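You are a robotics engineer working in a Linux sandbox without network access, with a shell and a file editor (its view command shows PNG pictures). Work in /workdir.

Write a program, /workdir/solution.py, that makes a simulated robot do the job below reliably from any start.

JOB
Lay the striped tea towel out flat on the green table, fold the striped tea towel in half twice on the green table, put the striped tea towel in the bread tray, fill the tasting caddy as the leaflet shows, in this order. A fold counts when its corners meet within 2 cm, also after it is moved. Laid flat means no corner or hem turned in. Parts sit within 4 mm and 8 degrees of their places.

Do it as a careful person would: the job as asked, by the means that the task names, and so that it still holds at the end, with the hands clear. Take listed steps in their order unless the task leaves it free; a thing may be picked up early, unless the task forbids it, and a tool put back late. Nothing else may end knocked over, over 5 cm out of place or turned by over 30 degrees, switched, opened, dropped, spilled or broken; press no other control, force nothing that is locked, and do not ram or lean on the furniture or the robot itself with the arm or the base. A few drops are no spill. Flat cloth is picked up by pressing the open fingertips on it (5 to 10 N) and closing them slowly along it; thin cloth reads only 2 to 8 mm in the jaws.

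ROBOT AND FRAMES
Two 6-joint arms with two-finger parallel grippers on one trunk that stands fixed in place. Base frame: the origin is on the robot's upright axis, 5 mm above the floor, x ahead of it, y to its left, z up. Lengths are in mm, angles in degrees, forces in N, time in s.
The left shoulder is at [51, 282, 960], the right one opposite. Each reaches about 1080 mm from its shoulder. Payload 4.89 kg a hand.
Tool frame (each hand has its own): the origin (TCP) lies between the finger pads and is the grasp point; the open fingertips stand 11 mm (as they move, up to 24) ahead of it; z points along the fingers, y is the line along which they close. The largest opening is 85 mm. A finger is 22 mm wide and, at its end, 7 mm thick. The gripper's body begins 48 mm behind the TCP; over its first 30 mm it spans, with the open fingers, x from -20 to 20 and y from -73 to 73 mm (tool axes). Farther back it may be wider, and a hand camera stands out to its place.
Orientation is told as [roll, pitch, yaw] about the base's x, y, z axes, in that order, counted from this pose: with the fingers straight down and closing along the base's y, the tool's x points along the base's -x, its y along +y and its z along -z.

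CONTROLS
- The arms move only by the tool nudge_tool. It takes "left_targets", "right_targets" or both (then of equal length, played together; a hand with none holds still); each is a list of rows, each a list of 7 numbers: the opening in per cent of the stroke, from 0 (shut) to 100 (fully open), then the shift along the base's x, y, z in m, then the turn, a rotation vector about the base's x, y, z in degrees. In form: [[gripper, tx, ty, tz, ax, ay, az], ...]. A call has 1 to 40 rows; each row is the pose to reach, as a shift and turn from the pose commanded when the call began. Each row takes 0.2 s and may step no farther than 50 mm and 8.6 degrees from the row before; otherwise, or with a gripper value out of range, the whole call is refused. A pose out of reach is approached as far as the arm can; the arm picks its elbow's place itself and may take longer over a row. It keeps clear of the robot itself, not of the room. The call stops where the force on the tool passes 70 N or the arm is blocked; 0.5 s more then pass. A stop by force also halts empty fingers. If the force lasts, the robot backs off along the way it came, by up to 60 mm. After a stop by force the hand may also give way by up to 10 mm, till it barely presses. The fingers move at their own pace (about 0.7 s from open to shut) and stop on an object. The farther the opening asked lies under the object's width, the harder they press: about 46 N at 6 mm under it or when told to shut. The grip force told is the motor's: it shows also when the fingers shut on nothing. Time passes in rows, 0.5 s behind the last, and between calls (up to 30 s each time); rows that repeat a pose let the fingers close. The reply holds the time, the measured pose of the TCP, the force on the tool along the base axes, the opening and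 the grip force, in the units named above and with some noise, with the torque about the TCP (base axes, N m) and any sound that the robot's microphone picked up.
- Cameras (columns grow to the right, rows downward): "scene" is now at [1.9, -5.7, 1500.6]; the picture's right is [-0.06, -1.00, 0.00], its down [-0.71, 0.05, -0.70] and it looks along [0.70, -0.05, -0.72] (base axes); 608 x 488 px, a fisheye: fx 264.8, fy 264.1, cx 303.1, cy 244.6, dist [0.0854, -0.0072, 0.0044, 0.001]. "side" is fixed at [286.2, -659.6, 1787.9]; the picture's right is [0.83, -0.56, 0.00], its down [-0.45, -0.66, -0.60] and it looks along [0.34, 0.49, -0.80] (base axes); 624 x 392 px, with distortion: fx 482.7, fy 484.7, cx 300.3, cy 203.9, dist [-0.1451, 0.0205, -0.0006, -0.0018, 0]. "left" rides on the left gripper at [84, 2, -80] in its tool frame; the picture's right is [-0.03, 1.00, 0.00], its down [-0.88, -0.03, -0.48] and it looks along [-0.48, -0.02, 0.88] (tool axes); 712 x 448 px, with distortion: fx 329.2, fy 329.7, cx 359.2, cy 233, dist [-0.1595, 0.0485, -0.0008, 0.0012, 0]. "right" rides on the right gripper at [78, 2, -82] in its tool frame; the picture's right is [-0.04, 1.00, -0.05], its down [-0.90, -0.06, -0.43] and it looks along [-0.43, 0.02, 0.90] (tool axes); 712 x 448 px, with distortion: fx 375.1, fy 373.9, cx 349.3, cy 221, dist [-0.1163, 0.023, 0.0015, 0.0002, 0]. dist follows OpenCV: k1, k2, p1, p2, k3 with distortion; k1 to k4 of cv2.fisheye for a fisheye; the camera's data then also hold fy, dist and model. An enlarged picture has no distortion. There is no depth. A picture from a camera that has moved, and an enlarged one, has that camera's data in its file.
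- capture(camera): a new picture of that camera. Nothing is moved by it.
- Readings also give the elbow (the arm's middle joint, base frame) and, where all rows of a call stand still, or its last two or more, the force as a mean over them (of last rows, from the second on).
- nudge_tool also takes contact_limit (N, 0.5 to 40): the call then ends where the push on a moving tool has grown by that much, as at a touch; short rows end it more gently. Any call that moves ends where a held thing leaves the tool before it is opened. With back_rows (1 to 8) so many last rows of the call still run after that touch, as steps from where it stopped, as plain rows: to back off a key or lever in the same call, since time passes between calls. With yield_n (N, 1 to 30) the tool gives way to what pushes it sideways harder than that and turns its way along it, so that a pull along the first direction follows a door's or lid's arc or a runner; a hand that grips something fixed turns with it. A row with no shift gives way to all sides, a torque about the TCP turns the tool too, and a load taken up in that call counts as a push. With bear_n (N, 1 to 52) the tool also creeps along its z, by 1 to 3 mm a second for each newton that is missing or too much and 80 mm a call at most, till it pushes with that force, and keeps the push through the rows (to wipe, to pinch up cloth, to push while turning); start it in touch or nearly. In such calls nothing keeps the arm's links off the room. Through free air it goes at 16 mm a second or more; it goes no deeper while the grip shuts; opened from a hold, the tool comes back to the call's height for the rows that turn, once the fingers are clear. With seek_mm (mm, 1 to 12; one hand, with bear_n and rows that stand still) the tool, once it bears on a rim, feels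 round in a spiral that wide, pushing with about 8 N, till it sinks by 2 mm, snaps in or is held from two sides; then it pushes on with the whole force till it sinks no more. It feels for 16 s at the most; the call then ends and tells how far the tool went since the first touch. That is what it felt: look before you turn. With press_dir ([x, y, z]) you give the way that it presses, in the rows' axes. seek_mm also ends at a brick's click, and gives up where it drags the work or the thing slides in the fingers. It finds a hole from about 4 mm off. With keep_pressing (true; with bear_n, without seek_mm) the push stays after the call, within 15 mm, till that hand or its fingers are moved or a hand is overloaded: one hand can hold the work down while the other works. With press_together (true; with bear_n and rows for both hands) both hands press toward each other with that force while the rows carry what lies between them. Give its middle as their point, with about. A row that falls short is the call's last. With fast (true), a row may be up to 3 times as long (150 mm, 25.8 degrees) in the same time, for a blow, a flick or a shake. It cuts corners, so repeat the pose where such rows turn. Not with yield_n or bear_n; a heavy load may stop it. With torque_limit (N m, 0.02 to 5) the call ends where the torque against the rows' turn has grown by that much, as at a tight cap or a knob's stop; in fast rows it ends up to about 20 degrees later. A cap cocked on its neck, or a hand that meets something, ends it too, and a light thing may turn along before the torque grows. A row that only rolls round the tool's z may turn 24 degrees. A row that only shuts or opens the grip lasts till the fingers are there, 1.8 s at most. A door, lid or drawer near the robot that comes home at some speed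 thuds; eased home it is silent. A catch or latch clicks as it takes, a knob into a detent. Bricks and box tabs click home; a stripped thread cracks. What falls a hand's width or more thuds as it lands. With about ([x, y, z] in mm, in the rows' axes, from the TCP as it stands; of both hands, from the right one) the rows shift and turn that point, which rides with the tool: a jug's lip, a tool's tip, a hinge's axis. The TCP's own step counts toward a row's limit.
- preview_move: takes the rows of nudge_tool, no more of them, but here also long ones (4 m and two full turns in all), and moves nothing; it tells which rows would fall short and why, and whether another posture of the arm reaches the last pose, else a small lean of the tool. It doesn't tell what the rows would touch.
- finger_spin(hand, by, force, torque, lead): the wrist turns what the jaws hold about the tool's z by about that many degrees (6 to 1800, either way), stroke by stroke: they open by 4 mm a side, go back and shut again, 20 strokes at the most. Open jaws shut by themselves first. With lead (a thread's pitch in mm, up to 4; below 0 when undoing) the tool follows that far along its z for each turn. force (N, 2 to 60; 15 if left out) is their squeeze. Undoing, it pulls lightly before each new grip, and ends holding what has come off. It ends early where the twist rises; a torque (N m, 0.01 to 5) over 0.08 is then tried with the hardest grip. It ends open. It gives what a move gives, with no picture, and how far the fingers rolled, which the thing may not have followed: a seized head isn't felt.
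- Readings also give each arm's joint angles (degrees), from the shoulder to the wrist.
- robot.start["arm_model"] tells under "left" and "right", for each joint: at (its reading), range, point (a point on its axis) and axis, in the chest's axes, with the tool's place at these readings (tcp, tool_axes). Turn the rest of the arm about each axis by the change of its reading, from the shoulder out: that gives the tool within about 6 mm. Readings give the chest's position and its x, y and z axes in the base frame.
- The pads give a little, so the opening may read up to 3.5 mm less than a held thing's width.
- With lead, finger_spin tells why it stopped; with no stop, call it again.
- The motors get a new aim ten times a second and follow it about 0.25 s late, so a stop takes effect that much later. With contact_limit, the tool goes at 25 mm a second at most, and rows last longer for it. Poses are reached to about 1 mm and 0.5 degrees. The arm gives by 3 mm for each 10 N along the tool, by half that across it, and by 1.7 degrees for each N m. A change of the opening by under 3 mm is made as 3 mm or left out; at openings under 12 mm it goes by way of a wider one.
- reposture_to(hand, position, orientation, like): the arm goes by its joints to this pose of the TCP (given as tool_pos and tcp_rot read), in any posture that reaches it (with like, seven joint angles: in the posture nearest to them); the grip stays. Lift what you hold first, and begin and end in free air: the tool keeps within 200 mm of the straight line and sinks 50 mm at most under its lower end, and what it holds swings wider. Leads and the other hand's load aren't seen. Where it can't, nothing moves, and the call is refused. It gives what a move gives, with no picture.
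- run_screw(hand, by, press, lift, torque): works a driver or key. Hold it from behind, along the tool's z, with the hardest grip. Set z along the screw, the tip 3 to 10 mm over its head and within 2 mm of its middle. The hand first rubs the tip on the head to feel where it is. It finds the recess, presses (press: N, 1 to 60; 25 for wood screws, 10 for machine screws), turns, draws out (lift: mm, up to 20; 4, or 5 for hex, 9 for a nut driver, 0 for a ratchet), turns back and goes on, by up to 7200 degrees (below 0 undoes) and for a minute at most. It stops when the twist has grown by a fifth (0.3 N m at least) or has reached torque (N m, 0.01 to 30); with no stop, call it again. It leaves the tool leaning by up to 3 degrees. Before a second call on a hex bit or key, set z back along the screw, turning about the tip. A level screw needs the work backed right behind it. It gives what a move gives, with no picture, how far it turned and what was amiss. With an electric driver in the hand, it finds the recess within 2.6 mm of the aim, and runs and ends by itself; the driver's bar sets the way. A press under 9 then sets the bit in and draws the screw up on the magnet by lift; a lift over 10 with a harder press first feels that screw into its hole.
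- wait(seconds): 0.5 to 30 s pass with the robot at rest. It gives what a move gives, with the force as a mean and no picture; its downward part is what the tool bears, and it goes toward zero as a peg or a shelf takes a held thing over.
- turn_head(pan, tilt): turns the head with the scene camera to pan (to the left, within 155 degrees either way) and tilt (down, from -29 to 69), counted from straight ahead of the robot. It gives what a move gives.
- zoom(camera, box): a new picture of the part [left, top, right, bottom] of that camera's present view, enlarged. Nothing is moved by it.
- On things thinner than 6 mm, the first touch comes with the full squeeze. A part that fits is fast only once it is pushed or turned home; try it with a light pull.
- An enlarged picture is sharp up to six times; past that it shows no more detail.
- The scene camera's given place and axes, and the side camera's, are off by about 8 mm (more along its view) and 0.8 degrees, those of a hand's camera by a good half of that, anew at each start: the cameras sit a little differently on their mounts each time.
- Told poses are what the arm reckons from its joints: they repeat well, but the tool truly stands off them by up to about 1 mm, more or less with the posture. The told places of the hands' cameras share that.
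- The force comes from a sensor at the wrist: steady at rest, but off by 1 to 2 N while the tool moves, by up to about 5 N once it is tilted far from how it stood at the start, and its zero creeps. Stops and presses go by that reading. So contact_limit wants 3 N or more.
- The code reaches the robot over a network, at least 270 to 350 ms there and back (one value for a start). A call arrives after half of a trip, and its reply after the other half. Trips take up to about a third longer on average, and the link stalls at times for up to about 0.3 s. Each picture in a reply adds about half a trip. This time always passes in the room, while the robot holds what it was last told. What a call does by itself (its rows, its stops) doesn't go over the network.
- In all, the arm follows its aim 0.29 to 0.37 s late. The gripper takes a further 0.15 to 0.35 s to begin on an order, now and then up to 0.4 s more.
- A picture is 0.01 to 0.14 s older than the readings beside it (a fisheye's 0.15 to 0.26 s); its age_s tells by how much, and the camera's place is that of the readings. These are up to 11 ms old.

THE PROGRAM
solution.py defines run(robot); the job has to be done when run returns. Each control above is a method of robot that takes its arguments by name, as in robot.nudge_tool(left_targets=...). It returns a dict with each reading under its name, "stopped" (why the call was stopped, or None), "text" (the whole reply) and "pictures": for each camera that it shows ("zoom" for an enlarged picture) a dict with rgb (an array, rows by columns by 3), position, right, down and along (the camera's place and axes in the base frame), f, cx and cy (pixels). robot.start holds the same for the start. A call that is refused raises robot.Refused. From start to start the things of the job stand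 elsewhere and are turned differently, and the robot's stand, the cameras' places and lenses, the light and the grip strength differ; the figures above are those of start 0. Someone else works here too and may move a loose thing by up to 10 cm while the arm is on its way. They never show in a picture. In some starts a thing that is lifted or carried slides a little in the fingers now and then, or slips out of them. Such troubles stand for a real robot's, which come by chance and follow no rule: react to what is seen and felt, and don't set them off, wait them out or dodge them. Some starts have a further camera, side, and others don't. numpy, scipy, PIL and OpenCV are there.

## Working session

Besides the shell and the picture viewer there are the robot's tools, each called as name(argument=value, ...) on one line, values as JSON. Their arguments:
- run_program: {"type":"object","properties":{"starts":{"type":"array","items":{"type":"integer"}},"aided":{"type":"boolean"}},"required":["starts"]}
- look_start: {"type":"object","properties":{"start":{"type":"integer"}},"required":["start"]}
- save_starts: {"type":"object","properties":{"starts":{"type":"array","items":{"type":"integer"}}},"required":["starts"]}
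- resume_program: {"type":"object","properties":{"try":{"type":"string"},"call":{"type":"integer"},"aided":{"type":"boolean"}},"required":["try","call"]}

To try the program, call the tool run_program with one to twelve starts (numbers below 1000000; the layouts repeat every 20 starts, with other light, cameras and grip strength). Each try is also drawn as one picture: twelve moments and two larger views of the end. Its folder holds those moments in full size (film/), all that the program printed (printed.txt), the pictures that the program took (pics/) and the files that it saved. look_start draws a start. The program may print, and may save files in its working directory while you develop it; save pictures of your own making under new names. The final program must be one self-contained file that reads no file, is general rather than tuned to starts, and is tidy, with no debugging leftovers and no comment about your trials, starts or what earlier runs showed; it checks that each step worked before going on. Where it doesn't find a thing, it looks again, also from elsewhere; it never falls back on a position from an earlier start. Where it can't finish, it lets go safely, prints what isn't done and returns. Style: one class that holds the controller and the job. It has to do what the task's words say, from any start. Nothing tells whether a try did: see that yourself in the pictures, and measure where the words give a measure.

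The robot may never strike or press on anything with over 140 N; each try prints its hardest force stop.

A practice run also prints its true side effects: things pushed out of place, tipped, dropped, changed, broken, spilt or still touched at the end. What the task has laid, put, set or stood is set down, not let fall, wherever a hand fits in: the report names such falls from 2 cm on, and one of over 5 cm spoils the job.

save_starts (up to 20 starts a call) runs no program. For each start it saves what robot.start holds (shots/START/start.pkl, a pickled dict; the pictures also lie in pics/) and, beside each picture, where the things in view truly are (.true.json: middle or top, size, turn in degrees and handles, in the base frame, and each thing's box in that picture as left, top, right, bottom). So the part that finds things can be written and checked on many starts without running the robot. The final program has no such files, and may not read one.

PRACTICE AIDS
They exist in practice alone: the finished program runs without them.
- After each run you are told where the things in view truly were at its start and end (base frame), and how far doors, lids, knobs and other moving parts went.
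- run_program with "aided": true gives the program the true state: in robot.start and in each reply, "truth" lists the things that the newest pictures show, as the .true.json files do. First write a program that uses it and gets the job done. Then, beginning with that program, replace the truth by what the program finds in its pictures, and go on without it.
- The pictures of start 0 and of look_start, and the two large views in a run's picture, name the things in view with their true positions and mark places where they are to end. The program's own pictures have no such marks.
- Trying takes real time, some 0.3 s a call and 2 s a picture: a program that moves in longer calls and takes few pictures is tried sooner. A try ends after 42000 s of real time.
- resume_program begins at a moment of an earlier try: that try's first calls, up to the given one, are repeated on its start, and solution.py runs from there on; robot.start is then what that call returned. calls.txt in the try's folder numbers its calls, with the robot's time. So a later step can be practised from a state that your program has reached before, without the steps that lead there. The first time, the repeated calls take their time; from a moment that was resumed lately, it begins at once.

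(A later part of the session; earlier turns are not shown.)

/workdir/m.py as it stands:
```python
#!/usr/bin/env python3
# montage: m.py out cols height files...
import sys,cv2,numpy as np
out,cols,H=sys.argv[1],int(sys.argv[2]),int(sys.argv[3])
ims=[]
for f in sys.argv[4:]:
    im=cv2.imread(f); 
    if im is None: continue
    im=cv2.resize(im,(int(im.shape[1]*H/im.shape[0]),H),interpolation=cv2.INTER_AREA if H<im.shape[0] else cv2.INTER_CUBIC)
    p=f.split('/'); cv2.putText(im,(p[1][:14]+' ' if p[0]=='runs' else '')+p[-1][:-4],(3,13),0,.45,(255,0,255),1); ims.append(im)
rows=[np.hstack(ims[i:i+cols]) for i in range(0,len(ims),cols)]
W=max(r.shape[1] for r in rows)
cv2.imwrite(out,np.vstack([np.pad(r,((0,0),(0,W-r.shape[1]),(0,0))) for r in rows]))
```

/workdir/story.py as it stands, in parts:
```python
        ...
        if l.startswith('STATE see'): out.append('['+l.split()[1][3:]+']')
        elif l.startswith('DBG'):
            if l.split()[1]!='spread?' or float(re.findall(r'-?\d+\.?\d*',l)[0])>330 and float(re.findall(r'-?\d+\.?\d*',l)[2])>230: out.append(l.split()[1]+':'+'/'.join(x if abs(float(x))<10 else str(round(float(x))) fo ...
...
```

run_program(starts=[40,41,42,43,44,47], aided=true)

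```text
start 40: the program crashed; ended at 0 s after 0 calls; force stops 0; side effects: none; picture: runs/040_start40/film.png
truly, at the start (base frame, mm): striped tea towel middle [772.0, 56.0, 761.0], its own corners [[882.0, 36.0, 736.0], [822.0, 92.0, 739.0], [730.0, -36.0, 736.0], [674.0, 41.0, 758.0]], 15% lying open; green table top [872.0, 38.0, 735.0], turned -92.0 degrees; bread tray top [768.0, 340.0, 740.0], turned -126.0 degrees; strawberry jam jar middle [692.0, -264.0, 757.0], turned -157.0 degrees; spoon pot middle [850.0, -169.0, 759.0], turned 168.0 degrees; marmalade jar middle [652.0, -214.0, 757.0], turned -177.0 degrees; spoon pot middle [916.0, -261.0, 759.0], turned -167.0 degrees; blueberry jam jar middle [685.0, -122.0, 757.0], turned -146.0 degrees; spoon pot middle [934.0, -337.0, 759.0], turned -165.0 degrees; plain mini bagel middle [602.0, -485.0, 747.0], turned -170.0 degrees; cocoa mini bagel middle [725.0, -485.0, 747.0], turned -84.0 degrees; green tea mini bagel middle [638.0, -569.0, 747.0], turned 57.0 degrees; tasting caddy middle [807.0, -296.0, 746.0], turned -93.0 degrees; bread tray middle [768.0, 340.0, 750.0], turned -126.0 degrees; plain mini bagel middle [761.0, -569.0, 747.0], turned -140.0 degrees; collar middle [632.0, -658.0, 742.0], turned -168.0 degrees
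truly, at the end (base frame, mm): striped tea towel middle [772.0, 56.0, 761.0], its own corners [[882.0, 36.0, 736.0], [822.0, 92.0, 739.0], [730.0, -36.0, 736.0], [674.0, 41.0, 758.0]], 15% lying open; green table top [872.0, 38.0, 735.0], turned -92.0 degrees; bread tray top [768.0, 340.0, 740.0], turned -126.0 degrees; strawberry jam jar middle [692.0, -264.0, 757.0], turned -157.0 degrees; spoon pot middle [850.0, -169.0, 759.0], turned 168.0 degrees; marmalade jar middle [652.0, -214.0, 757.0], turned -177.0 degrees; spoon pot middle [916.0, -261.0, 759.0], turned -167.0 degrees; blueberry jam jar middle [685.0, -122.0, 757.0], turned -146.0 degrees; spoon pot middle [934.0, -337.0, 759.0], turned -165.0 degrees; plain mini bagel middle [602.0, -485.0, 747.0], turned -170.0 degrees; cocoa mini bagel middle [725.0, -485.0, 747.0], turned -84.0 degrees; green tea mini bagel middle [638.0, -569.0, 747.0], turned 57.0 degrees; tasting caddy middle [807.0, -296.0, 746.0], turned -93.0 degrees; bread tray middle [768.0, 340.0, 750.0], turned -126.0 degrees; plain mini bagel middle [761.0, -569.0, 747.0], turned -140.0 degrees; collar middle [632.0, -658.0, 742.0], turned -168.0 degrees
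Traceback (most recent call last):
  File "solution.py", line 1, in <module>
    from dj import *
ModuleNotFoundError: No module named 'dj'

start 41: the program crashed; ended at 0 s after 0 calls; force stops 0; side effects: none; picture: runs/040_start41/film.png
truly, at the start (base frame, mm): striped tea towel middle [795.0, 90.0, 754.0], its own corners [[873.0, 68.0, 739.0], [786.0, 148.0, 736.0], [741.0, 138.0, 740.0], [785.0, 108.0, 785.0]], 18% lying open; green table top [870.0, 93.0, 735.0], turned -88.0 degrees; bread tray top [904.0, 388.0, 740.0], turned -111.0 degrees; strawberry jam jar middle [646.0, -91.0, 755.0], turned -153.0 degrees; spoon pot middle [935.0, -60.0, 758.0], turned 148.0 degrees; marmalade jar middle [681.0, -211.0, 755.0], turned 159.0 degrees; spoon pot middle [939.0, -230.0, 758.0], turned 178.0 degrees; blueberry jam jar middle [683.0, -288.0, 755.0], turned -174.0 degrees; spoon pot middle [994.0, -288.0, 758.0], turned 165.0 degrees; bread tray middle [904.0, 388.0, 751.0], turned -111.0 degrees; plain mini bagel middle [660.0, -405.0, 747.0], turned -115.0 degrees; green tea mini bagel middle [657.0, -533.0, 747.0], turned 46.0 degrees; cocoa mini bagel middle [780.0, -438.0, 747.0], turned -95.0 degrees; folded yellow t-shirt middle [791.0, 668.0, 784.0]; tasting caddy middle [818.0, -245.0, 745.0], turned -103.0 degrees; folded yellow t-shirt middle [797.0, 667.0, 764.0]
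truly, at the end (base frame, mm): striped tea towel middle [795.0, 90.0, 754.0], its own corners [[873.0, 68.0, 739.0], [786.0, 148.0, 736.0], [741.0, 138.0, 740.0], [785.0, 108.0, 785.0]], 18% lying open; green table top [870.0, 93.0, 735.0], turned -88.0 degrees; bread tray top [904.0, 388.0, 740.0], turned -111.0 degrees; strawberry jam jar middle [646.0, -91.0, 755.0], turned -153.0 degrees; spoon pot middle [935.0, -60.0, 758.0], turned 148.0 degrees; marmalade jar middle [681.0, -211.0, 755.0], turned 159.0 degrees; spoon pot middle [939.0, -230.0, 758.0], turned 178.0 degrees; blueberry jam jar middle [683.0, -288.0, 755.0], turned -174.0 degrees; spoon pot middle [994.0, -288.0, 758.0], turned 165.0 degrees; bread tray middle [904.0, 388.0, 751.0], turned -111.0 degrees; plain mini bagel middle [660.0, -405.0, 747.0], turned -115.0 degrees; green tea mini bagel middle [657.0, -533.0, 747.0], turned 46.0 degrees; cocoa mini bagel middle [780.0, -438.0, 747.0], turned -95.0 degrees; folded yellow t-shirt middle [791.0, 668.0, 784.0]; tasting caddy middle [818.0, -245.0, 745.0], turned -103.0 degrees; folded yellow t-shirt middle [797.0, 667.0, 764.0]
Traceback (most recent call last):
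  File "solution.py", line 1, in <module>
    from dj import *
ModuleNotFoundError: No module named 'dj'

start 42: the program crashed; ended at 0 s after 0 calls; force stops 0; side effects: none; picture: runs/040_start42/film.png
truly, at the start (base frame, mm): striped tea towel middle [704.0, -16.0, 761.0], its own corners [[753.0, 19.0, 742.0], [677.0, 84.0, 742.0], [643.0, 11.0, 742.0], [705.0, -3.0, 809.0]], 19% lying open; green table top [873.0, 50.0, 741.0], turned -91.0 degrees; bread tray top [782.0, 296.0, 746.0], turned -103.0 degrees; strawberry jam jar middle [932.0, -339.0, 764.0], turned -142.0 degrees; spoon pot middle [942.0, -197.0, 766.0], turned 162.0 degrees; marmalade jar middle [613.0, -328.0, 764.0], turned 167.0 degrees; spoon pot middle [966.0, -277.0, 766.0], turned -150.0 degrees; blueberry jam jar middle [671.0, -250.0, 764.0], turned 163.0 degrees; spoon pot middle [670.0, -163.0, 766.0], turned -174.0 degrees; plain mini bagel middle [652.0, -421.0, 753.0], turned -91.0 degrees; cocoa mini bagel middle [767.0, -478.0, 753.0], turned -67.0 degrees; green tea mini bagel middle [635.0, -556.0, 753.0], turned 26.0 degrees; tasting caddy middle [818.0, -279.0, 753.0], turned -91.0 degrees; dowel middle [898.0, -483.0, 816.0], turned 175.0 degrees; dowel middle [894.0, -528.0, 816.0], turned 175.0 degrees; plain mini bagel middle [735.0, -584.0, 753.0], turned -155.0 degrees
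truly, at the end (base frame, mm): striped tea towel middle [704.0, -16.0, 761.0], its own corners [[753.0, 19.0, 742.0], [677.0, 84.0, 742.0], [643.0, 11.0, 742.0], [705.0, -3.0, 809.0]], 19% lying open; green table top [873.0, 50.0, 741.0], turned -91.0 degrees; bread tray top [782.0, 296.0, 746.0], turned -103.0 degrees; strawberry jam jar middle [932.0, -339.0, 764.0], turned -142.0 degrees; spoon pot middle [942.0, -197.0, 766.0], turned 162.0 degrees; marmalade jar middle [613.0, -328.0, 764.0], turned 167.0 degrees; spoon pot middle [966.0, -277.0, 766.0], turned -150.0 degrees; blueberry jam jar middle [671.0, -250.0, 764.0], turned 163.0 degrees; spoon pot middle [670.0, -163.0, 766.0], turned -174.0 degrees; plain mini bagel middle [652.0, -421.0, 753.0], turned -91.0 degrees; cocoa mini bagel middle [767.0, -478.0, 753.0], turned -67.0 degrees; green tea mini bagel middle [635.0, -556.0, 753.0], turned 26.0 degrees; tasting caddy middle [818.0, -279.0, 753.0], turned -91.0 degrees; dowel middle [898.0, -483.0, 816.0], turned 175.0 degrees; dowel middle [894.0, -528.0, 816.0], turned 175.0 degrees; plain mini bagel middle [735.0, -584.0, 753.0], turned -155.0 degrees
Traceback (most recent call last):
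  File "solution.py", line 1, in <module>
    from dj import *
ModuleNotFoundError: No module named 'dj'

start 43: the program crashed; ended at 0 s after 0 calls; force stops 0; side effects: none; picture: runs/040_start43/film.png
truly, at the start (base frame, mm): striped tea towel middle [761.0, 39.0, 748.0], its own corners [[887.0, 44.0, 743.0], [784.0, 77.0, 732.0], [707.0, 26.0, 732.0], [771.0, 63.0, 767.0]], 20% lying open; green table top [885.0, 50.0, 731.0], turned -90.0 degrees; bread tray top [794.0, 334.0, 736.0], turned -104.0 degrees; strawberry jam jar middle [888.0, -104.0, 753.0], turned -165.0 degrees; spoon pot middle [932.0, -364.0, 756.0], turned -148.0 degrees; marmalade jar middle [966.0, -268.0, 753.0], turned -164.0 degrees; spoon pot middle [704.0, -214.0, 756.0], turned -173.0 degrees; blueberry jam jar middle [731.0, -98.0, 753.0], turned -153.0 degrees; spoon pot middle [631.0, -333.0, 756.0], turned 178.0 degrees; plain mini bagel middle [635.0, -456.0, 744.0], turned -107.0 degrees; green tea mini bagel middle [664.0, -553.0, 744.0], turned 7.0 degrees; cocoa mini bagel middle [780.0, -477.0, 744.0], turned -48.0 degrees; tasting caddy middle [821.0, -277.0, 742.0], turned -111.0 degrees; bread tray middle [794.0, 334.0, 747.0], turned -104.0 degrees; dowel middle [880.0, -532.0, 807.0], turned -150.0 degrees; plain mini bagel middle [801.0, -568.0, 744.0], turned 165.0 degrees
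truly, at the end (base frame, mm): striped tea towel middle [761.0, 39.0, 748.0], its own corners [[887.0, 44.0, 743.0], [784.0, 77.0, 732.0], [707.0, 26.0, 732.0], [771.0, 63.0, 767.0]], 20% lying open; green table top [885.0, 50.0, 731.0], turned -90.0 degrees; bread tray top [794.0, 334.0, 736.0], turned -104.0 degrees; strawberry jam jar middle [888.0, -104.0, 753.0], turned -165.0 degrees; spoon pot middle [932.0, -364.0, 756.0], turned -148.0 degrees; marmalade jar middle [966.0, -268.0, 753.0], turned -164.0 degrees; spoon pot middle [704.0, -214.0, 756.0], turned -173.0 degrees; blueberry jam jar middle [731.0, -98.0, 753.0], turned -153.0 degrees; spoon pot middle [631.0, -333.0, 756.0], turned 178.0 degrees; plain mini bagel middle [635.0, -456.0, 744.0], turned -107.0 degrees; green tea mini bagel middle [664.0, -553.0, 744.0], turned 7.0 degrees; cocoa mini bagel middle [780.0, -477.0, 744.0], turned -48.0 degrees; tasting caddy middle [821.0, -277.0, 742.0], turned -111.0 degrees; bread tray middle [794.0, 334.0, 747.0], turned -104.0 degrees; dowel middle [880.0, -532.0, 807.0], turned -150.0 degrees; plain mini bagel middle [801.0, -568.0, 744.0], turned 165.0 degrees
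Traceback (most recent call last):
  File "solution.py", line 1, in <module>
    from dj import *
ModuleNotFoundError: No module named 'dj'

start 44: the program crashed; ended at 0 s after 0 calls; force stops 0; side effects: none; picture: runs/040_start44/film.png
truly, at the start (base frame, mm): striped tea towel middle [722.0, -36.0, 762.0], its own corners [[790.0, -41.0, 754.0], [773.0, 28.0, 741.0], [632.0, -66.0, 741.0], [697.0, -7.0, 751.0]], 16% lying open; green table top [874.0, -18.0, 740.0], turned -95.0 degrees; bread tray top [799.0, 239.0, 745.0], turned -98.0 degrees; strawberry jam jar middle [664.0, -332.0, 764.0], turned 156.0 degrees; spoon pot middle [827.0, -146.0, 766.0], turned -165.0 degrees; marmalade jar middle [901.0, -408.0, 764.0], turned 133.0 degrees; spoon pot middle [664.0, -422.0, 766.0], turned -173.0 degrees; blueberry jam jar middle [925.0, -321.0, 764.0], turned 171.0 degrees; spoon pot middle [705.0, -168.0, 766.0], turned 159.0 degrees; plain mini bagel middle [596.0, -492.0, 752.0], turned -137.0 degrees; bread tray middle [799.0, 239.0, 755.0], turned -98.0 degrees; cocoa mini bagel middle [701.0, -536.0, 752.0], turned -83.0 degrees; tasting caddy middle [796.0, -338.0, 752.0], turned -96.0 degrees; green tea mini bagel middle [610.0, -613.0, 752.0], turned 61.0 degrees; plain mini bagel middle [708.0, -634.0, 752.0], turned -176.0 degrees; dowel middle [849.0, -569.0, 814.0], turned -150.0 degrees
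truly, at the end (base frame, mm): striped tea towel middle [722.0, -36.0, 762.0], its own corners [[790.0, -41.0, 754.0], [773.0, 28.0, 741.0], [632.0, -66.0, 741.0], [697.0, -7.0, 751.0]], 16% lying open; green table top [874.0, -18.0, 740.0], turned -95.0 degrees; bread tray top [799.0, 239.0, 745.0], turned -98.0 degrees; strawberry jam jar middle [664.0, -332.0, 764.0], turned 156.0 degrees; spoon pot middle [827.0, -146.0, 766.0], turned -165.0 degrees; marmalade jar middle [901.0, -408.0, 764.0], turned 133.0 degrees; spoon pot middle [664.0, -422.0, 766.0], turned -173.0 degrees; blueberry jam jar middle [925.0, -321.0, 764.0], turned 171.0 degrees; spoon pot middle [705.0, -168.0, 766.0], turned 159.0 degrees; plain mini bagel middle [596.0, -492.0, 752.0], turned -137.0 degrees; bread tray middle [799.0, 239.0, 755.0], turned -98.0 degrees; cocoa mini bagel middle [701.0, -536.0, 752.0], turned -83.0 degrees; tasting caddy middle [796.0, -338.0, 752.0], turned -96.0 degrees; green tea mini bagel middle [610.0, -613.0, 752.0], turned 61.0 degrees; plain mini bagel middle [708.0, -634.0, 752.0], turned -176.0 degrees; dowel middle [849.0, -569.0, 814.0], turned -150.0 degrees
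Traceback (most recent call last):
  File "solution.py", line 1, in <module>
    from dj import *
ModuleNotFoundError: No module named 'dj'

start 47: the program crashed; ended at 0 s after 0 calls; force stops 0; side effects: none; picture: runs/040_start47/film.png
truly, at the start (base frame, mm): striped tea towel middle [770.0, -121.0, 747.0], its own corners [[891.0, -66.0, 741.0], [789.0, -95.0, 732.0], [660.0, -137.0, 732.0], [789.0, -89.0, 774.0]], 19% lying open; green table top [901.0, -71.0, 731.0], turned -95.0 degrees; bread tray top [857.0, 141.0, 736.0], turned -86.0 degrees; strawberry jam jar middle [618.0, -327.0, 751.0], turned 173.0 degrees; spoon pot middle [921.0, -249.0, 754.0], turned 158.0 degrees; marmalade jar middle [986.0, -453.0, 751.0], turned 148.0 degrees; spoon pot middle [923.0, -355.0, 754.0], turned 163.0 degrees; blueberry jam jar middle [668.0, -420.0, 751.0], turned 175.0 degrees; spoon pot middle [690.0, -204.0, 754.0], turned 173.0 degrees; bread tray middle [857.0, 141.0, 747.0], turned -86.0 degrees; plain mini bagel middle [621.0, -528.0, 742.0], turned -133.0 degrees; tasting caddy middle [821.0, -390.0, 741.0], turned -66.0 degrees; cocoa mini bagel middle [758.0, -582.0, 742.0], turned -60.0 degrees; dowel middle [889.0, -599.0, 808.0], turned -172.0 degrees; green tea mini bagel middle [628.0, -678.0, 742.0], turned 71.0 degrees; plain mini bagel middle [744.0, -671.0, 742.0], turned -173.0 degrees
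truly, at the end (base frame, mm): striped tea towel middle [770.0, -121.0, 747.0], its own corners [[891.0, -66.0, 741.0], [789.0, -95.0, 732.0], [660.0, -137.0, 732.0], [789.0, -89.0, 774.0]], 19% lying open; green table top [901.0, -71.0, 731.0], turned -95.0 degrees; bread tray top [857.0, 141.0, 736.0], turned -86.0 degrees; strawberry jam jar middle [618.0, -327.0, 751.0], turned 173.0 degrees; spoon pot middle [921.0, -249.0, 754.0], turned 158.0 degrees; marmalade jar middle [986.0, -453.0, 751.0], turned 148.0 degrees; spoon pot middle [923.0, -355.0, 754.0], turned 163.0 degrees; blueberry jam jar middle [668.0, -420.0, 751.0], turned 175.0 degrees; spoon pot middle [690.0, -204.0, 754.0], turned 173.0 degrees; bread tray middle [857.0, 141.0, 747.0], turned -86.0 degrees; plain mini bagel middle [621.0, -528.0, 742.0], turned -133.0 degrees; tasting caddy middle [821.0, -390.0, 741.0], turned -66.0 degrees; cocoa mini bagel middle [758.0, -582.0, 742.0], turned -60.0 degrees; dowel middle [889.0, -599.0, 808.0], turned -172.0 degrees; green tea mini bagel middle [628.0, -678.0, 742.0], turned 71.0 degrees; plain mini bagel middle [744.0, -671.0, 742.0], turned -173.0 degrees
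Traceback (most recent call last):
  File "solution.py", line 1, in <module>
    from dj import *
ModuleNotFoundError: No module named 'dj'
```

```bash
cd /workdir && sed -i '1i import sys; sys.path.insert(0,"/workdir")' solution.py && rm -rf runs/040*/pics && cat solution.py
```

```text
import sys; sys.path.insert(0,"/workdir")
from dj import *
def run(robot):
    r=Rec(robot); j=J(r); j.limit=1000
    j.survey(); j.make_room()
    try:
        for k in range(3):
            j.unfurl(j.see_towel())
    except Trouble: j.read_towel(j.bed_views())
    j.done=3
    j.fill_caddy(); j.withdraw()
```

run_program(starts=[40,41,42,43,44,47], aided=true)

```text
start 40: the program ran to its end; ended at 452 s after 187 calls; force stops 0; side effects: none; picture: runs/041_start40/film.png
truly, at the start (base frame, mm): striped tea towel middle [772.0, 56.0, 761.0], its own corners [[882.0, 36.0, 736.0], [822.0, 92.0, 739.0], [730.0, -36.0, 736.0], [674.0, 41.0, 758.0]], 15% lying open; green table top [872.0, 38.0, 735.0], turned -92.0 degrees; bread tray top [768.0, 340.0, 740.0], turned -126.0 degrees; strawberry jam jar middle [692.0, -264.0, 757.0], turned -157.0 degrees; spoon pot middle [850.0, -169.0, 759.0], turned 168.0 degrees; marmalade jar middle [652.0, -214.0, 757.0], turned -177.0 degrees; spoon pot middle [916.0, -261.0, 759.0], turned -167.0 degrees; blueberry jam jar middle [685.0, -122.0, 757.0], turned -146.0 degrees; spoon pot middle [934.0, -337.0, 759.0], turned -165.0 degrees; plain mini bagel middle [602.0, -485.0, 747.0], turned -170.0 degrees; cocoa mini bagel middle [725.0, -485.0, 747.0], turned -84.0 degrees; green tea mini bagel middle [638.0, -569.0, 747.0], turned 57.0 degrees; tasting caddy middle [807.0, -296.0, 746.0], turned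 -93.0 degrees; bread tray middle [768.0, 340.0, 750.0], turned -126.0 degrees; plain mini bagel middle [761.0, -569.0, 747.0], turned -140.0 degrees; collar middle [632.0, -658.0, 742.0], turned -168.0 degrees
truly, at the end (base frame, mm): striped tea towel middle [676.0, 66.0, 758.0], its own corners [[798.0, 74.0, 736.0], [724.0, 113.0, 736.0], [637.0, -26.0, 736.0], [578.0, 52.0, 749.0]], 16% lying open; green table top [872.0, 38.0, 735.0], turned -92.0 degrees; bread tray top [768.0, 340.0, 740.0], turned -126.0 degrees; strawberry jam jar middle [783.0, -238.0, 769.0], turned -97.0 degrees; spoon pot middle [835.0, -354.0, 771.0], turned 102.0 degrees; marmalade jar middle [781.0, -294.0, 769.0], turned -157.0 degrees; spoon pot middle [839.0, -241.0, 771.0], turned -164.0 degrees; blueberry jam jar middle [778.0, -350.0, 769.0], turned -127.0 degrees; spoon pot middle [836.0, -297.0, 771.0], turned -111.0 degrees; plain mini bagel middle [602.0, -485.0, 747.0], turned -170.0 degrees; green tea mini bagel middle [638.0, -569.0, 747.0], turned 57.0 degrees; collar middle [632.0, -658.0, 742.0], turned -168.0 degrees; cocoa mini bagel middle [725.0, -485.0, 747.0], turned -84.0 degrees; plain mini bagel middle [761.0, -569.0, 747.0], turned -140.0 degrees; collar middle [589.0, -790.0, 742.0], turned 173.0 degrees

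start 41: the program ran to its end; ended at 621 s after 251 calls; force stops 0; side effects: none; picture: runs/041_start41/film.png
truly, at the start (base frame, mm): striped tea towel middle [795.0, 90.0, 754.0], its own corners [[873.0, 68.0, 739.0], [786.0, 148.0, 736.0], [741.0, 138.0, 740.0], [785.0, 108.0, 785.0]], 18% lying open; green table top [870.0, 93.0, 735.0], turned -88.0 degrees; bread tray top [904.0, 388.0, 740.0], turned -111.0 degrees; strawberry jam jar middle [646.0, -91.0, 755.0], turned -153.0 degrees; spoon pot middle [935.0, -60.0, 758.0], turned 148.0 degrees; marmalade jar middle [681.0, -211.0, 755.0], turned 159.0 degrees; spoon pot middle [939.0, -230.0, 758.0], turned 178.0 degrees; blueberry jam jar middle [683.0, -288.0, 755.0], turned -174.0 degrees; spoon pot middle [994.0, -288.0, 758.0], turned 165.0 degrees; bread tray middle [904.0, 388.0, 751.0], turned -111.0 degrees; plain mini bagel middle [660.0, -405.0, 747.0], turned -115.0 degrees; green tea mini bagel middle [657.0, -533.0, 747.0], turned 46.0 degrees; cocoa mini bagel middle [780.0, -438.0, 747.0], turned -95.0 degrees; folded yellow t-shirt middle [791.0, 668.0, 784.0]; tasting caddy middle [818.0, -245.0, 745.0], turned -103.0 degrees; folded yellow t-shirt middle [797.0, 667.0, 764.0]
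truly, at the end (base frame, mm): striped tea towel middle [710.0, 126.0, 749.0], its own corners [[578.0, 119.0, 739.0], [614.0, 97.0, 736.0], [883.0, 52.0, 736.0], [900.0, 195.0, 736.0]], 36% lying open; green table top [870.0, 93.0, 735.0], turned -88.0 degrees; bread tray top [904.0, 388.0, 740.0], turned -111.0 degrees; strawberry jam jar middle [807.0, -188.0, 767.0], turned -164.0 degrees; spoon pot middle [847.0, -251.0, 769.0], turned 178.0 degrees; marmalade jar middle [796.0, -238.0, 767.0], turned -155.0 degrees; spoon pot middle [858.0, -199.0, 769.0], turned -179.0 degrees; blueberry jam jar middle [784.0, -290.0, 767.0], turned -151.0 degrees; spoon pot middle [835.0, -303.0, 769.0], turned 85.0 degrees; green tea mini bagel middle [657.0, -533.0, 747.0], turned 46.0 degrees; plain mini bagel middle [660.0, -405.0, 747.0], turned -115.0 degrees; collar middle [709.0, -609.0, 743.0], turned -170.0 degrees; folded yellow t-shirt middle [791.0, 668.0, 784.0]; plain mini bagel middle [785.0, -572.0, 747.0], turned 173.0 degrees; cocoa mini bagel middle [780.0, -438.0, 747.0], turned -95.0 degrees

start 42: the program ran to its end; ended at 722 s after 295 calls; force stops 0; side effects: none; picture: runs/041_start42/film.png
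truly, at the start (base frame, mm): striped tea towel middle [704.0, -16.0, 761.0], its own corners [[753.0, 19.0, 742.0], [677.0, 84.0, 742.0], [643.0, 11.0, 742.0], [705.0, -3.0, 809.0]], 19% lying open; green table top [873.0, 50.0, 741.0], turned -91.0 degrees; bread tray top [782.0, 296.0, 746.0], turned -103.0 degrees; strawberry jam jar middle [932.0, -339.0, 764.0], turned -142.0 degrees; spoon pot middle [942.0, -197.0, 766.0], turned 162.0 degrees; marmalade jar middle [613.0, -328.0, 764.0], turned 167.0 degrees; spoon pot middle [966.0, -277.0, 766.0], turned -150.0 degrees; blueberry jam jar middle [671.0, -250.0, 764.0], turned 163.0 degrees; spoon pot middle [670.0, -163.0, 766.0], turned -174.0 degrees; plain mini bagel middle [652.0, -421.0, 753.0], turned -91.0 degrees; cocoa mini bagel middle [767.0, -478.0, 753.0], turned -67.0 degrees; green tea mini bagel middle [635.0, -556.0, 753.0], turned 26.0 degrees; tasting caddy middle [818.0, -279.0, 753.0], turned -91.0 degrees; dowel middle [898.0, -483.0, 816.0], turned 175.0 degrees; dowel middle [894.0, -528.0, 816.0], turned 175.0 degrees; plain mini bagel middle [735.0, -584.0, 753.0], turned -155.0 degrees
truly, at the end (base frame, mm): striped tea towel middle [938.0, -20.0, 753.0], its own corners [[899.0, -160.0, 742.0], [951.0, -100.0, 744.0], [943.0, 136.0, 742.0], [943.0, 140.0, 768.0]], 24% lying open; green table top [873.0, 50.0, 741.0], turned -91.0 degrees; bread tray top [782.0, 296.0, 746.0], turned -103.0 degrees; strawberry jam jar middle [788.0, -219.0, 777.0], turned -102.0 degrees; spoon pot middle [848.0, -337.0, 779.0], turned 124.0 degrees; marmalade jar middle [789.0, -279.0, 777.0], turned -151.0 degrees; spoon pot middle [847.0, -220.0, 779.0], turned -154.0 degrees; blueberry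 jam jar middle [788.0, -338.0, 777.0], turned -167.0 degrees; spoon pot middle [848.0, -279.0, 779.0], turned -136.0 degrees; green tea mini bagel middle [635.0, -556.0, 753.0], turned 26.0 degrees; collar middle [640.0, -644.0, 748.0], turned 142.0 degrees; plain mini bagel middle [652.0, -421.0, 753.0], turned -91.0 degrees; plain mini bagel middle [735.0, -584.0, 753.0], turned -155.0 degrees; collar middle [623.0, -763.0, 748.0], turned -140.0 degrees; cocoa mini bagel middle [767.0, -478.0, 753.0], turned -67.0 degrees

start 43: the program ran to its end; ended at 500 s after 198 calls; force stops 0; side effects: none; picture: runs/041_start43/film.png
truly, at the start (base frame, mm): striped tea towel middle [761.0, 39.0, 748.0], its own corners [[887.0, 44.0, 743.0], [784.0, 77.0, 732.0], [707.0, 26.0, 732.0], [771.0, 63.0, 767.0]], 20% lying open; green table top [885.0, 50.0, 731.0], turned -90.0 degrees; bread tray top [794.0, 334.0, 736.0], turned -104.0 degrees; strawberry jam jar middle [888.0, -104.0, 753.0], turned -165.0 degrees; spoon pot middle [932.0, -364.0, 756.0], turned -148.0 degrees; marmalade jar middle [966.0, -268.0, 753.0], turned -164.0 degrees; spoon pot middle [704.0, -214.0, 756.0], turned -173.0 degrees; blueberry jam jar middle [731.0, -98.0, 753.0], turned -153.0 degrees; spoon pot middle [631.0, -333.0, 756.0], turned 178.0 degrees; plain mini bagel middle [635.0, -456.0, 744.0], turned -107.0 degrees; green tea mini bagel middle [664.0, -553.0, 744.0], turned 7.0 degrees; cocoa mini bagel middle [780.0, -477.0, 744.0], turned -48.0 degrees; tasting caddy middle [821.0, -277.0, 742.0], turned -111.0 degrees; bread tray middle [794.0, 334.0, 747.0], turned -104.0 degrees; dowel middle [880.0, -532.0, 807.0], turned -150.0 degrees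; plain mini bagel middle [801.0, -568.0, 744.0], turned 165.0 degrees
truly, at the end (base frame, mm): striped tea towel middle [684.0, 113.0, 747.0], its own corners [[541.0, 102.0, 704.0], [654.0, 87.0, 732.0], [760.0, 125.0, 732.0], [675.0, 46.0, 748.0]], 23% lying open; green table top [885.0, 50.0, 731.0], turned -90.0 degrees; bread tray top [794.0, 334.0, 736.0], turned -104.0 degrees; strawberry jam jar middle [818.0, -214.0, 765.0], turned -177.0 degrees; spoon pot middle [870.0, -234.0, 768.0], turned -89.0 degrees; marmalade jar middle [797.0, -267.0, 765.0], turned -102.0 degrees; spoon pot middle [850.0, -288.0, 768.0], turned -150.0 degrees; blueberry jam jar middle [776.0, -320.0, 765.0], turned -152.0 degrees; spoon pot middle [829.0, -340.0, 768.0], turned 107.0 degrees; plain mini bagel middle [635.0, -456.0, 744.0], turned -107.0 degrees; green tea mini bagel middle [664.0, -553.0, 744.0], turned 7.0 degrees; collar middle [694.0, -639.0, 739.0], turned 172.0 degrees; cocoa mini bagel middle [780.0, -477.0, 744.0], turned -48.0 degrees

start 44: the program ran to its end; ended at 534 s after 225 calls; force stops 0; side effects: none; picture: runs/041_start44/film.png
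truly, at the start (base frame, mm): striped tea towel middle [722.0, -36.0, 762.0], its own corners [[790.0, -41.0, 754.0], [773.0, 28.0, 741.0], [632.0, -66.0, 741.0], [697.0, -7.0, 751.0]], 16% lying open; green table top [874.0, -18.0, 740.0], turned -95.0 degrees; bread tray top [799.0, 239.0, 745.0], turned -98.0 degrees; strawberry jam jar middle [664.0, -332.0, 764.0], turned 156.0 degrees; spoon pot middle [827.0, -146.0, 766.0], turned -165.0 degrees; marmalade jar middle [901.0, -408.0, 764.0], turned 133.0 degrees; spoon pot middle [664.0, -422.0, 766.0], turned -173.0 degrees; blueberry jam jar middle [925.0, -321.0, 764.0], turned 171.0 degrees; spoon pot middle [705.0, -168.0, 766.0], turned 159.0 degrees; plain mini bagel middle [596.0, -492.0, 752.0], turned -137.0 degrees; bread tray middle [799.0, 239.0, 755.0], turned -98.0 degrees; cocoa mini bagel middle [701.0, -536.0, 752.0], turned -83.0 degrees; tasting caddy middle [796.0, -338.0, 752.0], turned -96.0 degrees; green tea mini bagel middle [610.0, -613.0, 752.0], turned 61.0 degrees; plain mini bagel middle [708.0, -634.0, 752.0], turned -176.0 degrees; dowel middle [849.0, -569.0, 814.0], turned -150.0 degrees
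truly, at the end (base frame, mm): striped tea towel middle [680.0, -42.0, 749.0], its own corners [[563.0, -24.0, 691.0], [658.0, -97.0, 741.0], [841.0, -42.0, 747.0], [784.0, -100.0, 741.0]], 25% lying open; green table top [874.0, -18.0, 740.0], turned -95.0 degrees; bread tray top [799.0, 239.0, 745.0], turned -98.0 degrees; strawberry jam jar middle [774.0, -275.0, 777.0], turned 160.0 degrees; spoon pot middle [822.0, -402.0, 779.0], turned 126.0 degrees; marmalade jar middle [768.0, -335.0, 777.0], turned 99.0 degrees; spoon pot middle [834.0, -281.0, 779.0], turned -132.0 degrees; blueberry jam jar middle [762.0, -397.0, 777.0], turned -155.0 degrees; spoon pot middle [829.0, -342.0, 779.0], turned 75.0 degrees; plain mini bagel middle [596.0, -492.0, 752.0], turned -137.0 degrees; green tea mini bagel middle [610.0, -613.0, 752.0], turned 61.0 degrees; cocoa mini bagel middle [701.0, -536.0, 752.0], turned -83.0 degrees; collar middle [628.0, -709.0, 749.0], turned -174.0 degrees; plain mini bagel middle [708.0, -634.0, 752.0], turned -176.0 degrees; dowel middle [849.0, -569.0, 814.0], turned -150.0 degrees

start 47: the program crashed; ended at 703 s after 264 calls; force stops 0; side effects: none; picture: runs/041_start47/film.png
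truly, at the start (base frame, mm): striped tea towel middle [770.0, -121.0, 747.0], its own corners [[891.0, -66.0, 741.0], [789.0, -95.0, 732.0], [660.0, -137.0, 732.0], [789.0, -89.0, 774.0]], 19% lying open; green table top [901.0, -71.0, 731.0], turned -95.0 degrees; bread tray top [857.0, 141.0, 736.0], turned -86.0 degrees; strawberry jam jar middle [618.0, -327.0, 751.0], turned 173.0 degrees; spoon pot middle [921.0, -249.0, 754.0], turned 158.0 degrees; marmalade jar middle [986.0, -453.0, 751.0], turned 148.0 degrees; spoon pot middle [923.0, -355.0, 754.0], turned 163.0 degrees; blueberry jam jar middle [668.0, -420.0, 751.0], turned 175.0 degrees; spoon pot middle [690.0, -204.0, 754.0], turned 173.0 degrees; bread tray middle [857.0, 141.0, 747.0], turned -86.0 degrees; plain mini bagel middle [621.0, -528.0, 742.0], turned -133.0 degrees; tasting caddy middle [821.0, -390.0, 741.0], turned -66.0 degrees; cocoa mini bagel middle [758.0, -582.0, 742.0], turned -60.0 degrees; dowel middle [889.0, -599.0, 808.0], turned -172.0 degrees; green tea mini bagel middle [628.0, -678.0, 742.0], turned 71.0 degrees; plain mini bagel middle [744.0, -671.0, 742.0], turned -173.0 degrees
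truly, at the end (base frame, mm): striped tea towel middle [763.0, -90.0, 748.0], its own corners [[766.0, -192.0, 742.0], [668.0, -67.0, 732.0], [783.0, -167.0, 740.0], [930.0, -139.0, 732.0]], 29% lying open; green table top [901.0, -71.0, 731.0], turned -95.0 degrees; bread tray top [858.0, 173.0, 736.0], turned -87.0 degrees; strawberry jam jar middle [772.0, -348.0, 763.0], turned 168.0 degrees; spoon pot middle [860.0, -431.0, 765.0], turned 121.0 degrees; marmalade jar middle [986.0, -453.0, 751.0], turned 148.0 degrees; spoon pot middle [824.0, -332.0, 765.0], turned 141.0 degrees; blueberry jam jar middle [668.0, -420.0, 751.0], turned 175.0 degrees; spoon pot middle [842.0, -381.0, 765.0], turned 109.0 degrees; tasting caddy middle [815.0, -391.0, 741.0], turned -70.0 degrees; dowel middle [889.0, -599.0, 808.0], turned -172.0 degrees; dowel middle [898.0, -643.0, 808.0], turned -172.0 degrees; cocoa mini bagel middle [758.0, -582.0, 742.0], turned -60.0 degrees; plain mini bagel middle [621.0, -528.0, 742.0], turned -133.0 degrees; dowel rest middle [900.0, -647.0, 747.0], turned -82.0 degrees; plain mini bagel middle [744.0, -671.0, 742.0], turned -173.0 degrees
Traceback (most recent call last):
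  File "solution.py", line 11, in run
    j.fill_caddy(); j.withdraw()
    ~~~~~~~~~~~~^^
  File "/workdir/dev.py", line 96, in w
    t=time.process_time(); r=_f(self,*a,**k); self.robot.log('>>',_n,short(a),'=',short(r),f'cpu {time.process_time()-t:.1f}'); return r
                             ~~^^^^^^^^^^^^^
  File "/workdir/core.py", line 1687, in fill_caddy
    self.see_caddy()
    ~~~~~~~~~~~~~~^^
  File "/workdir/core.py", line 1666, in see_caddy
    raise Trouble("the caddy was not found")
core.Trouble: the caddy was not found
```

```bash
cd /workdir; sed -i "s/elif l.startswith('DBG'):/elif l.startswith('DBG') and l.split()[1] not in sys.argv[2:]:/" story.py; python3 story.py 041 caddy fill| cut -c1-900; python3 m.py v/a.png 6 280 $(ls runs/041_start4[12]/see*.png | grep -v "see0[12]" | head -36)
```

```text
041_start40 real=682 [01] touch:0.43 touch:0.26 see_things [03] take_overhang=F take_tip=F unfurl [04] take_overhang=F take_tip=F unfurl [05] take_overhang=F take_tip=F unfurl touch:1.42 touch:0.82 touch:1.52 touch:1.59 touch:0.88 touch:0.84 fill_caddy 

041_start41 real=1166 [01] touch:0.42 touch:-0.13 see_things [03] hang: trail [05] slide=F take_tip=F [06] slide=F take_tip=F fetch_corner=F unfurl [07] slide=F take_tip=F unfurl [08] slide=F take_tip=F unfurl touch:1.57 touch:1.02 touch:0.72 touch:1.27 carry_part=F see_things carry_part=F see_things carry_part=F see_things touch:0.76 carry_part=F see_things touch:1.22 fill_caddy 

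041_start42 real=1721 [01] touch:0.65 touch:-0.1 see_things [03] hang: trail [05] slide=F take_tip=F [06] slide=F take_tip=F fetch_corner=F unfurl [07] hang: trail [09] took: taut:375 [12] took: taut:227 unfurl [15] touch:1.02 carry_part=F see_things carry_part=F see_things touch:1.37 touch:10 #221 stopped in row 3 (right hand): it sank and bears again, or i touch:1.77 touch:0.96 carry_part=F see_things touch:1.21 touch:1.71 fill_caddy 

041_start43 real=1109 [01] touch:0.73 touch:0.83 see_things [03] hang: trail [05] slide=F take_tip=F [06] slide=F take_tip=F fetch_corner=F unfurl [07] slide=F take_tip=F unfurl [08] slide=F take_tip=F unfurl touch:1.19 touch:0.53 touch:3.43 touch:2.97 touch:1.46 touch:0.62 fill_caddy 

041_start44 real=1013 [01] touch:0.35 touch:-0.25 see_things [03] hang: trail [05] slide=F take_tip=F [06] slide=F take_tip=F fetch_corner=F unfurl [07] slide=F take_tip=F unfurl [08] slide=F take_tip=F unfurl touch:1.17 touch:0.07 touch:3.77 touch:1.27 touch:1.31 touch:1.11 touch:1.36 carry_part=F see_things fill_caddy 

041_start47 real=1808 shift_tray see_things [01] touch:0.17 touch:-0.29 touch:0.61 see_things [03] hang: trail [05] took: taut:397 [08] slide=F take_tip=F [09] slide=F take_tip=F fetch_corner=F unfurl [10] hang: trail [12] took: taut:369 [15] take_overhang=F take_tip=F [16] take_overhang=F take_tip=F fetch_corner=F unfurl [17] touch:1.12 touch:1.37 touch:4.02 touch:6.12 #254  the right tool went since the first touch: [-4.8, 3.6, 0.0]
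 
```

View /workdir/v/a.png

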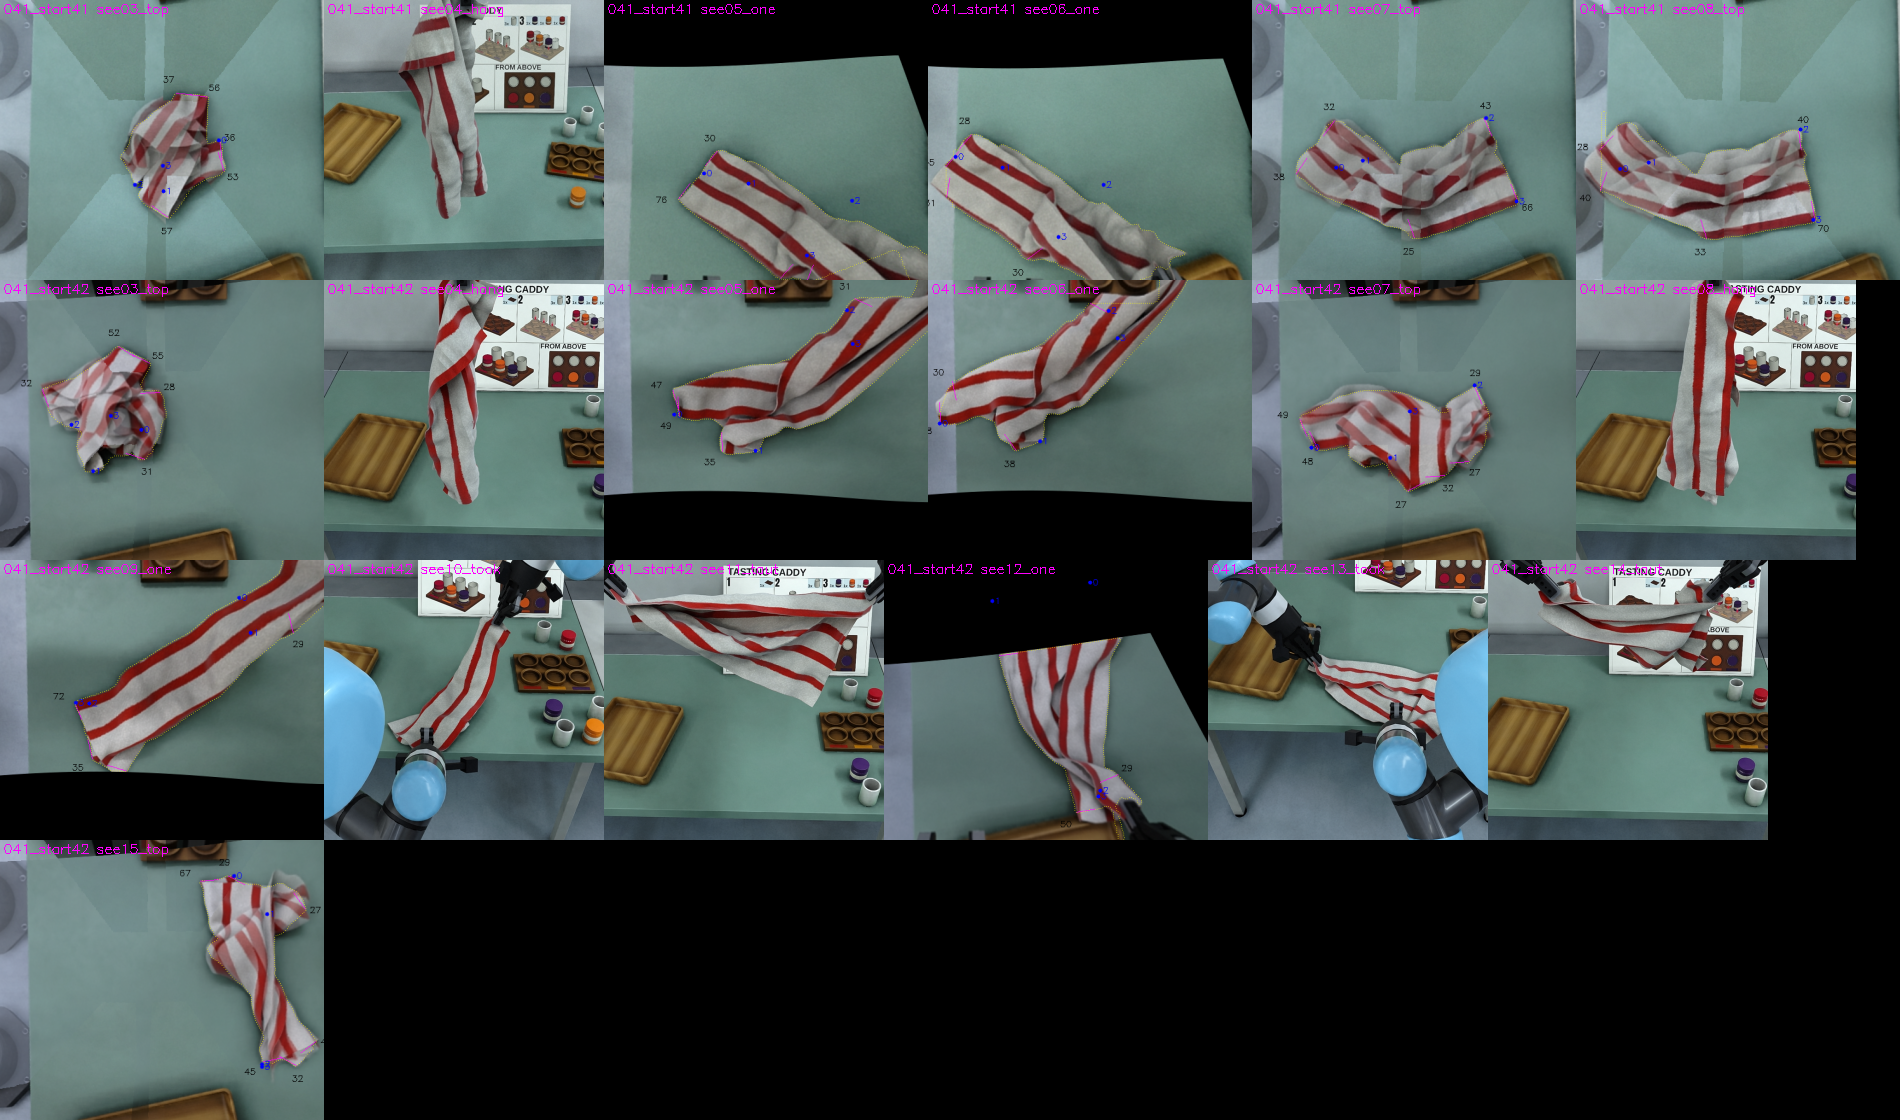

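```bash
cd /workdir && grep -A32 "STATE see03" runs/041_start41/log.txt | grep -v "^TC" | cut -c1-200; grep -A14 "STATE see03" runs/041_start40/log.txt | grep -v "^TC" | cut -c1-200;  python3 m.py v/a.png 6 280 $(ls runs/041_start4[0347]/see*.png | grep -v "see0[12]" | head -36)
```

```text
STATE see03 call 63
#64 nudge_tool t=159.6 real=211 R[17] [479.3, -530.6, 1070.4] [0, 0, 0] F[-0.1, 0.7, 0.3] g85.3 
#65 nudge_tool t=166.6 real=222 L[30] [772.0, 92.2, 780.8] [0, 0, 86] F[0.1, 0.0, 0.8] g24.3 
#66 nudge_tool t=169.0 real=239 L[7] [772.7, 91.8, 767.2] [0, 0, 86] F[0.1, -0.4, 3.1] g24.3 {'bear_n': 8, 'press_dir': [0, 0, -1]}
#67 nudge_tool t=173.4 real=270 L[17] [588.1, 88.0, 765.1] [0, 0, 92] F[1.7, 0.2, 4.7] g24.3 
#68 nudge_tool t=174.9 real=278 L[3] [587.3, 88.0, 822.8] [0, 0, 92] F[0.0, 0.1, 0.1] g24.3 
>> slide ['left', [772.1, 92.1], 85.94, [587.4, 87.5], 5.5, 24.0] = True cpu 0.0
#69 nudge_tool t=178.2 real=281 L[11] [537.7, 86.6, 811.7] [-48, 0, 91] F[0.0, 0.0, 1.4] g75.9 
#70 nudge_tool t=180.5 real=286 L[6] [567.0, 87.0, 735.3] [-48, 0, 91] F[-0.3, 0.5, 0.8] g75.9 
#71 nudge_tool t=182.1 real=292 L[3] [579.3, 87.1, 736.3] [-48, 0, 91] F[-0.4, 0.6, 1.0] g75.9 {'contact_limit': 4}
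#72 nudge_tool t=183.9 real=299 L[4] [579.2, 86.8, 775.9] [-48, 0, 91] F[-0.4, 0.7, 0.4] g75.9 
#73 nudge_tool t=186.7 real=311 L[9] [547.3, 86.7, 761.4] [-48, 0, 91] F[0.9, 0.3, 4.0] g3.2 
>> take_overhang [{'left': 0.68}, 90] = True cpu 0.0
>> take_tip ['left', {'point': [718.2, 95.9], 'inward': -4.06, 'angle': 116.01, 'likeness': 0.2, 'short': -52.06}] = True cpu 0.1
#74 nudge_tool t=189.7 real=329 L[9] [627.6, 88.4, 959.7] [-48, 0, 91] F[0.0, 0.4, 0.4] g3.2 
#75 nudge_tool t=198.9 real=374 L[40] [588.9, 27.9, 1278.8] [1, 0, -88] F[0.1, 0.2, 0.1] g2.7 
#76 nudge_tool t=200.9 real=384 L[5] [589.7, 27.8, 1278.7] [1, 0, -88] F[0.0, 0.2, -0.3] g2.7 
DBG hang []
#77 capture t=None real=387 scene pic28 TRUE [[557, 88, 884], [608, 82, 912], [602, -3, 1257], [549, 41, 1193]] open 0.09 top 1291.0
#78 zoom t=None real=391 scene pic29 TRUE [[555, 91, 885], [607, 80, 912], [602, -3, 1257], [549, 42, 1193]] open 0.09 top 1291.0
#79 nudge_tool t=207.5 real=418 L[21] [906.1, 199.4, 931.4] [0, -21, -88] F[0.2, -0.2, -1.1] g2.7 
>> trail ['left'] = True cpu 0.6
#80 nudge_tool t=212.3 real=441 R[19] [653.6, 93.1, 1054.2] [0, 0, 91] F[0.1, 0.0, 0.1] g14.0 
#81 capture t=None real=444 right pic30 TRUE [[686, 120, 736], [756, 136, 736], [919, 163, 923], [848, 249, 844]] open 0.26 top 941.0
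STATE see05 call 81
#82 nudge_tool t=220.7 real=485 R[33] [700.8, 158.3, 780.5] [0, 0, -93] F[-0.1, 0.0, 0.4] g24.0 
#83 nudge_tool t=223.2 real=499 R[7] [700.9, 158.4, 762.5] [0, 0, -93] F[-1.0, -0.9, 7.2] g24.3 {'bear_n': 8, 'press_dir': [0, 0, -1]}
#84 nudge_tool t=226.3 real=517 L[11] [791.3, 173.6, 931.0] [0, -21, -88] F[0.2, 0.3, -1.3] g2.7 R[11] [588.4, 133.1, 762.0] [1, 0, -89] F[2.3, 0.8, 10.8] g24.3 
#85 nudge_tool t=227.9 real=525 R[3] [586.0, 132.3, 816.3] [0, 0, -89] F[0.3, -0.2, 0.0] g24.3 
>> slide ['right', [700.3, 158.0], -93.14, [586.3, 132.4], 4.57, 24.0] = False cpu 0.0
STATE see03 call 63
#64 nudge_tool t=163.0 real=216 R[17] [480.0, -529.6, 1070.6] [0, 0, 0] F[-1.0, 0.1, -0.4] g85.1 
#65 nudge_tool t=170.1 real=225 L[30] [730.2, 39.8, 781.8] [0, 0, 90] F[-0.2, 0.0, 2.6] g24.0 
#66 nudge_tool t=172.5 real=243 L[7] [730.1, 40.1, 776.2] [0, 0, 90] F[-0.7, -0.2, 5.7] g24.3 {'bear_n': 8, 'press_dir': [0, 0, -1]}
#67 nudge_tool t=176.1 real=272 L[13] [590.4, 45.4, 772.6] [0, 0, 88] F[0.5, -0.2, 2.9] g24.3 
#68 nudge_tool t=177.8 real=282 L[3] [590.0, 45.6, 831.1] [0, 0, 88] F[-0.1, -0.2, -0.2] g24.0 
>> slide ['left', [729.4, 40.3], 89.54, [589.5, 45.6], -1.73, 24.0] = True cpu 0.0
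#69 nudge_tool t=181.0 real=285 L[11] [539.5, 47.7, 811.6] [-48, 0, 88] F[-0.6, -0.9, 0.7] g76.5 
#70 nudge_tool t=183.3 real=290 L[6] [569.2, 46.1, 735.6] [-48, 0, 88] F[-0.7, -0.8, 0.8] g76.5 
#71 nudge_tool t=184.9 real=298 L[3] [580.9, 46.3, 735.9] [-48, 0, 88] F[-0.7, -0.8, 0.9] g76.5 {'contact_limit': 4}
#72 nudge_tool t=186.8 real=306 L[4] [580.7, 46.4, 775.7] [-48, 0, 88] F[-0.2, -0.9, 0.2] g76.5 
#73 nudge_tool t=189.7 real=312 L[9] [549.8, 47.7, 759.5] [-48, 0, 88] F[0.0, -1.0, 0.3] g0.0 
>> take_overhang [{'left': -4.75}, 90] = False cpu 0.0
>> take_tip ['left', {'point': [675.4, 40.7], 'inward': -0.46, 'angle': 100.1, 'likeness': 0.33, 'short': 51.71}] = False cpu 0.1
```

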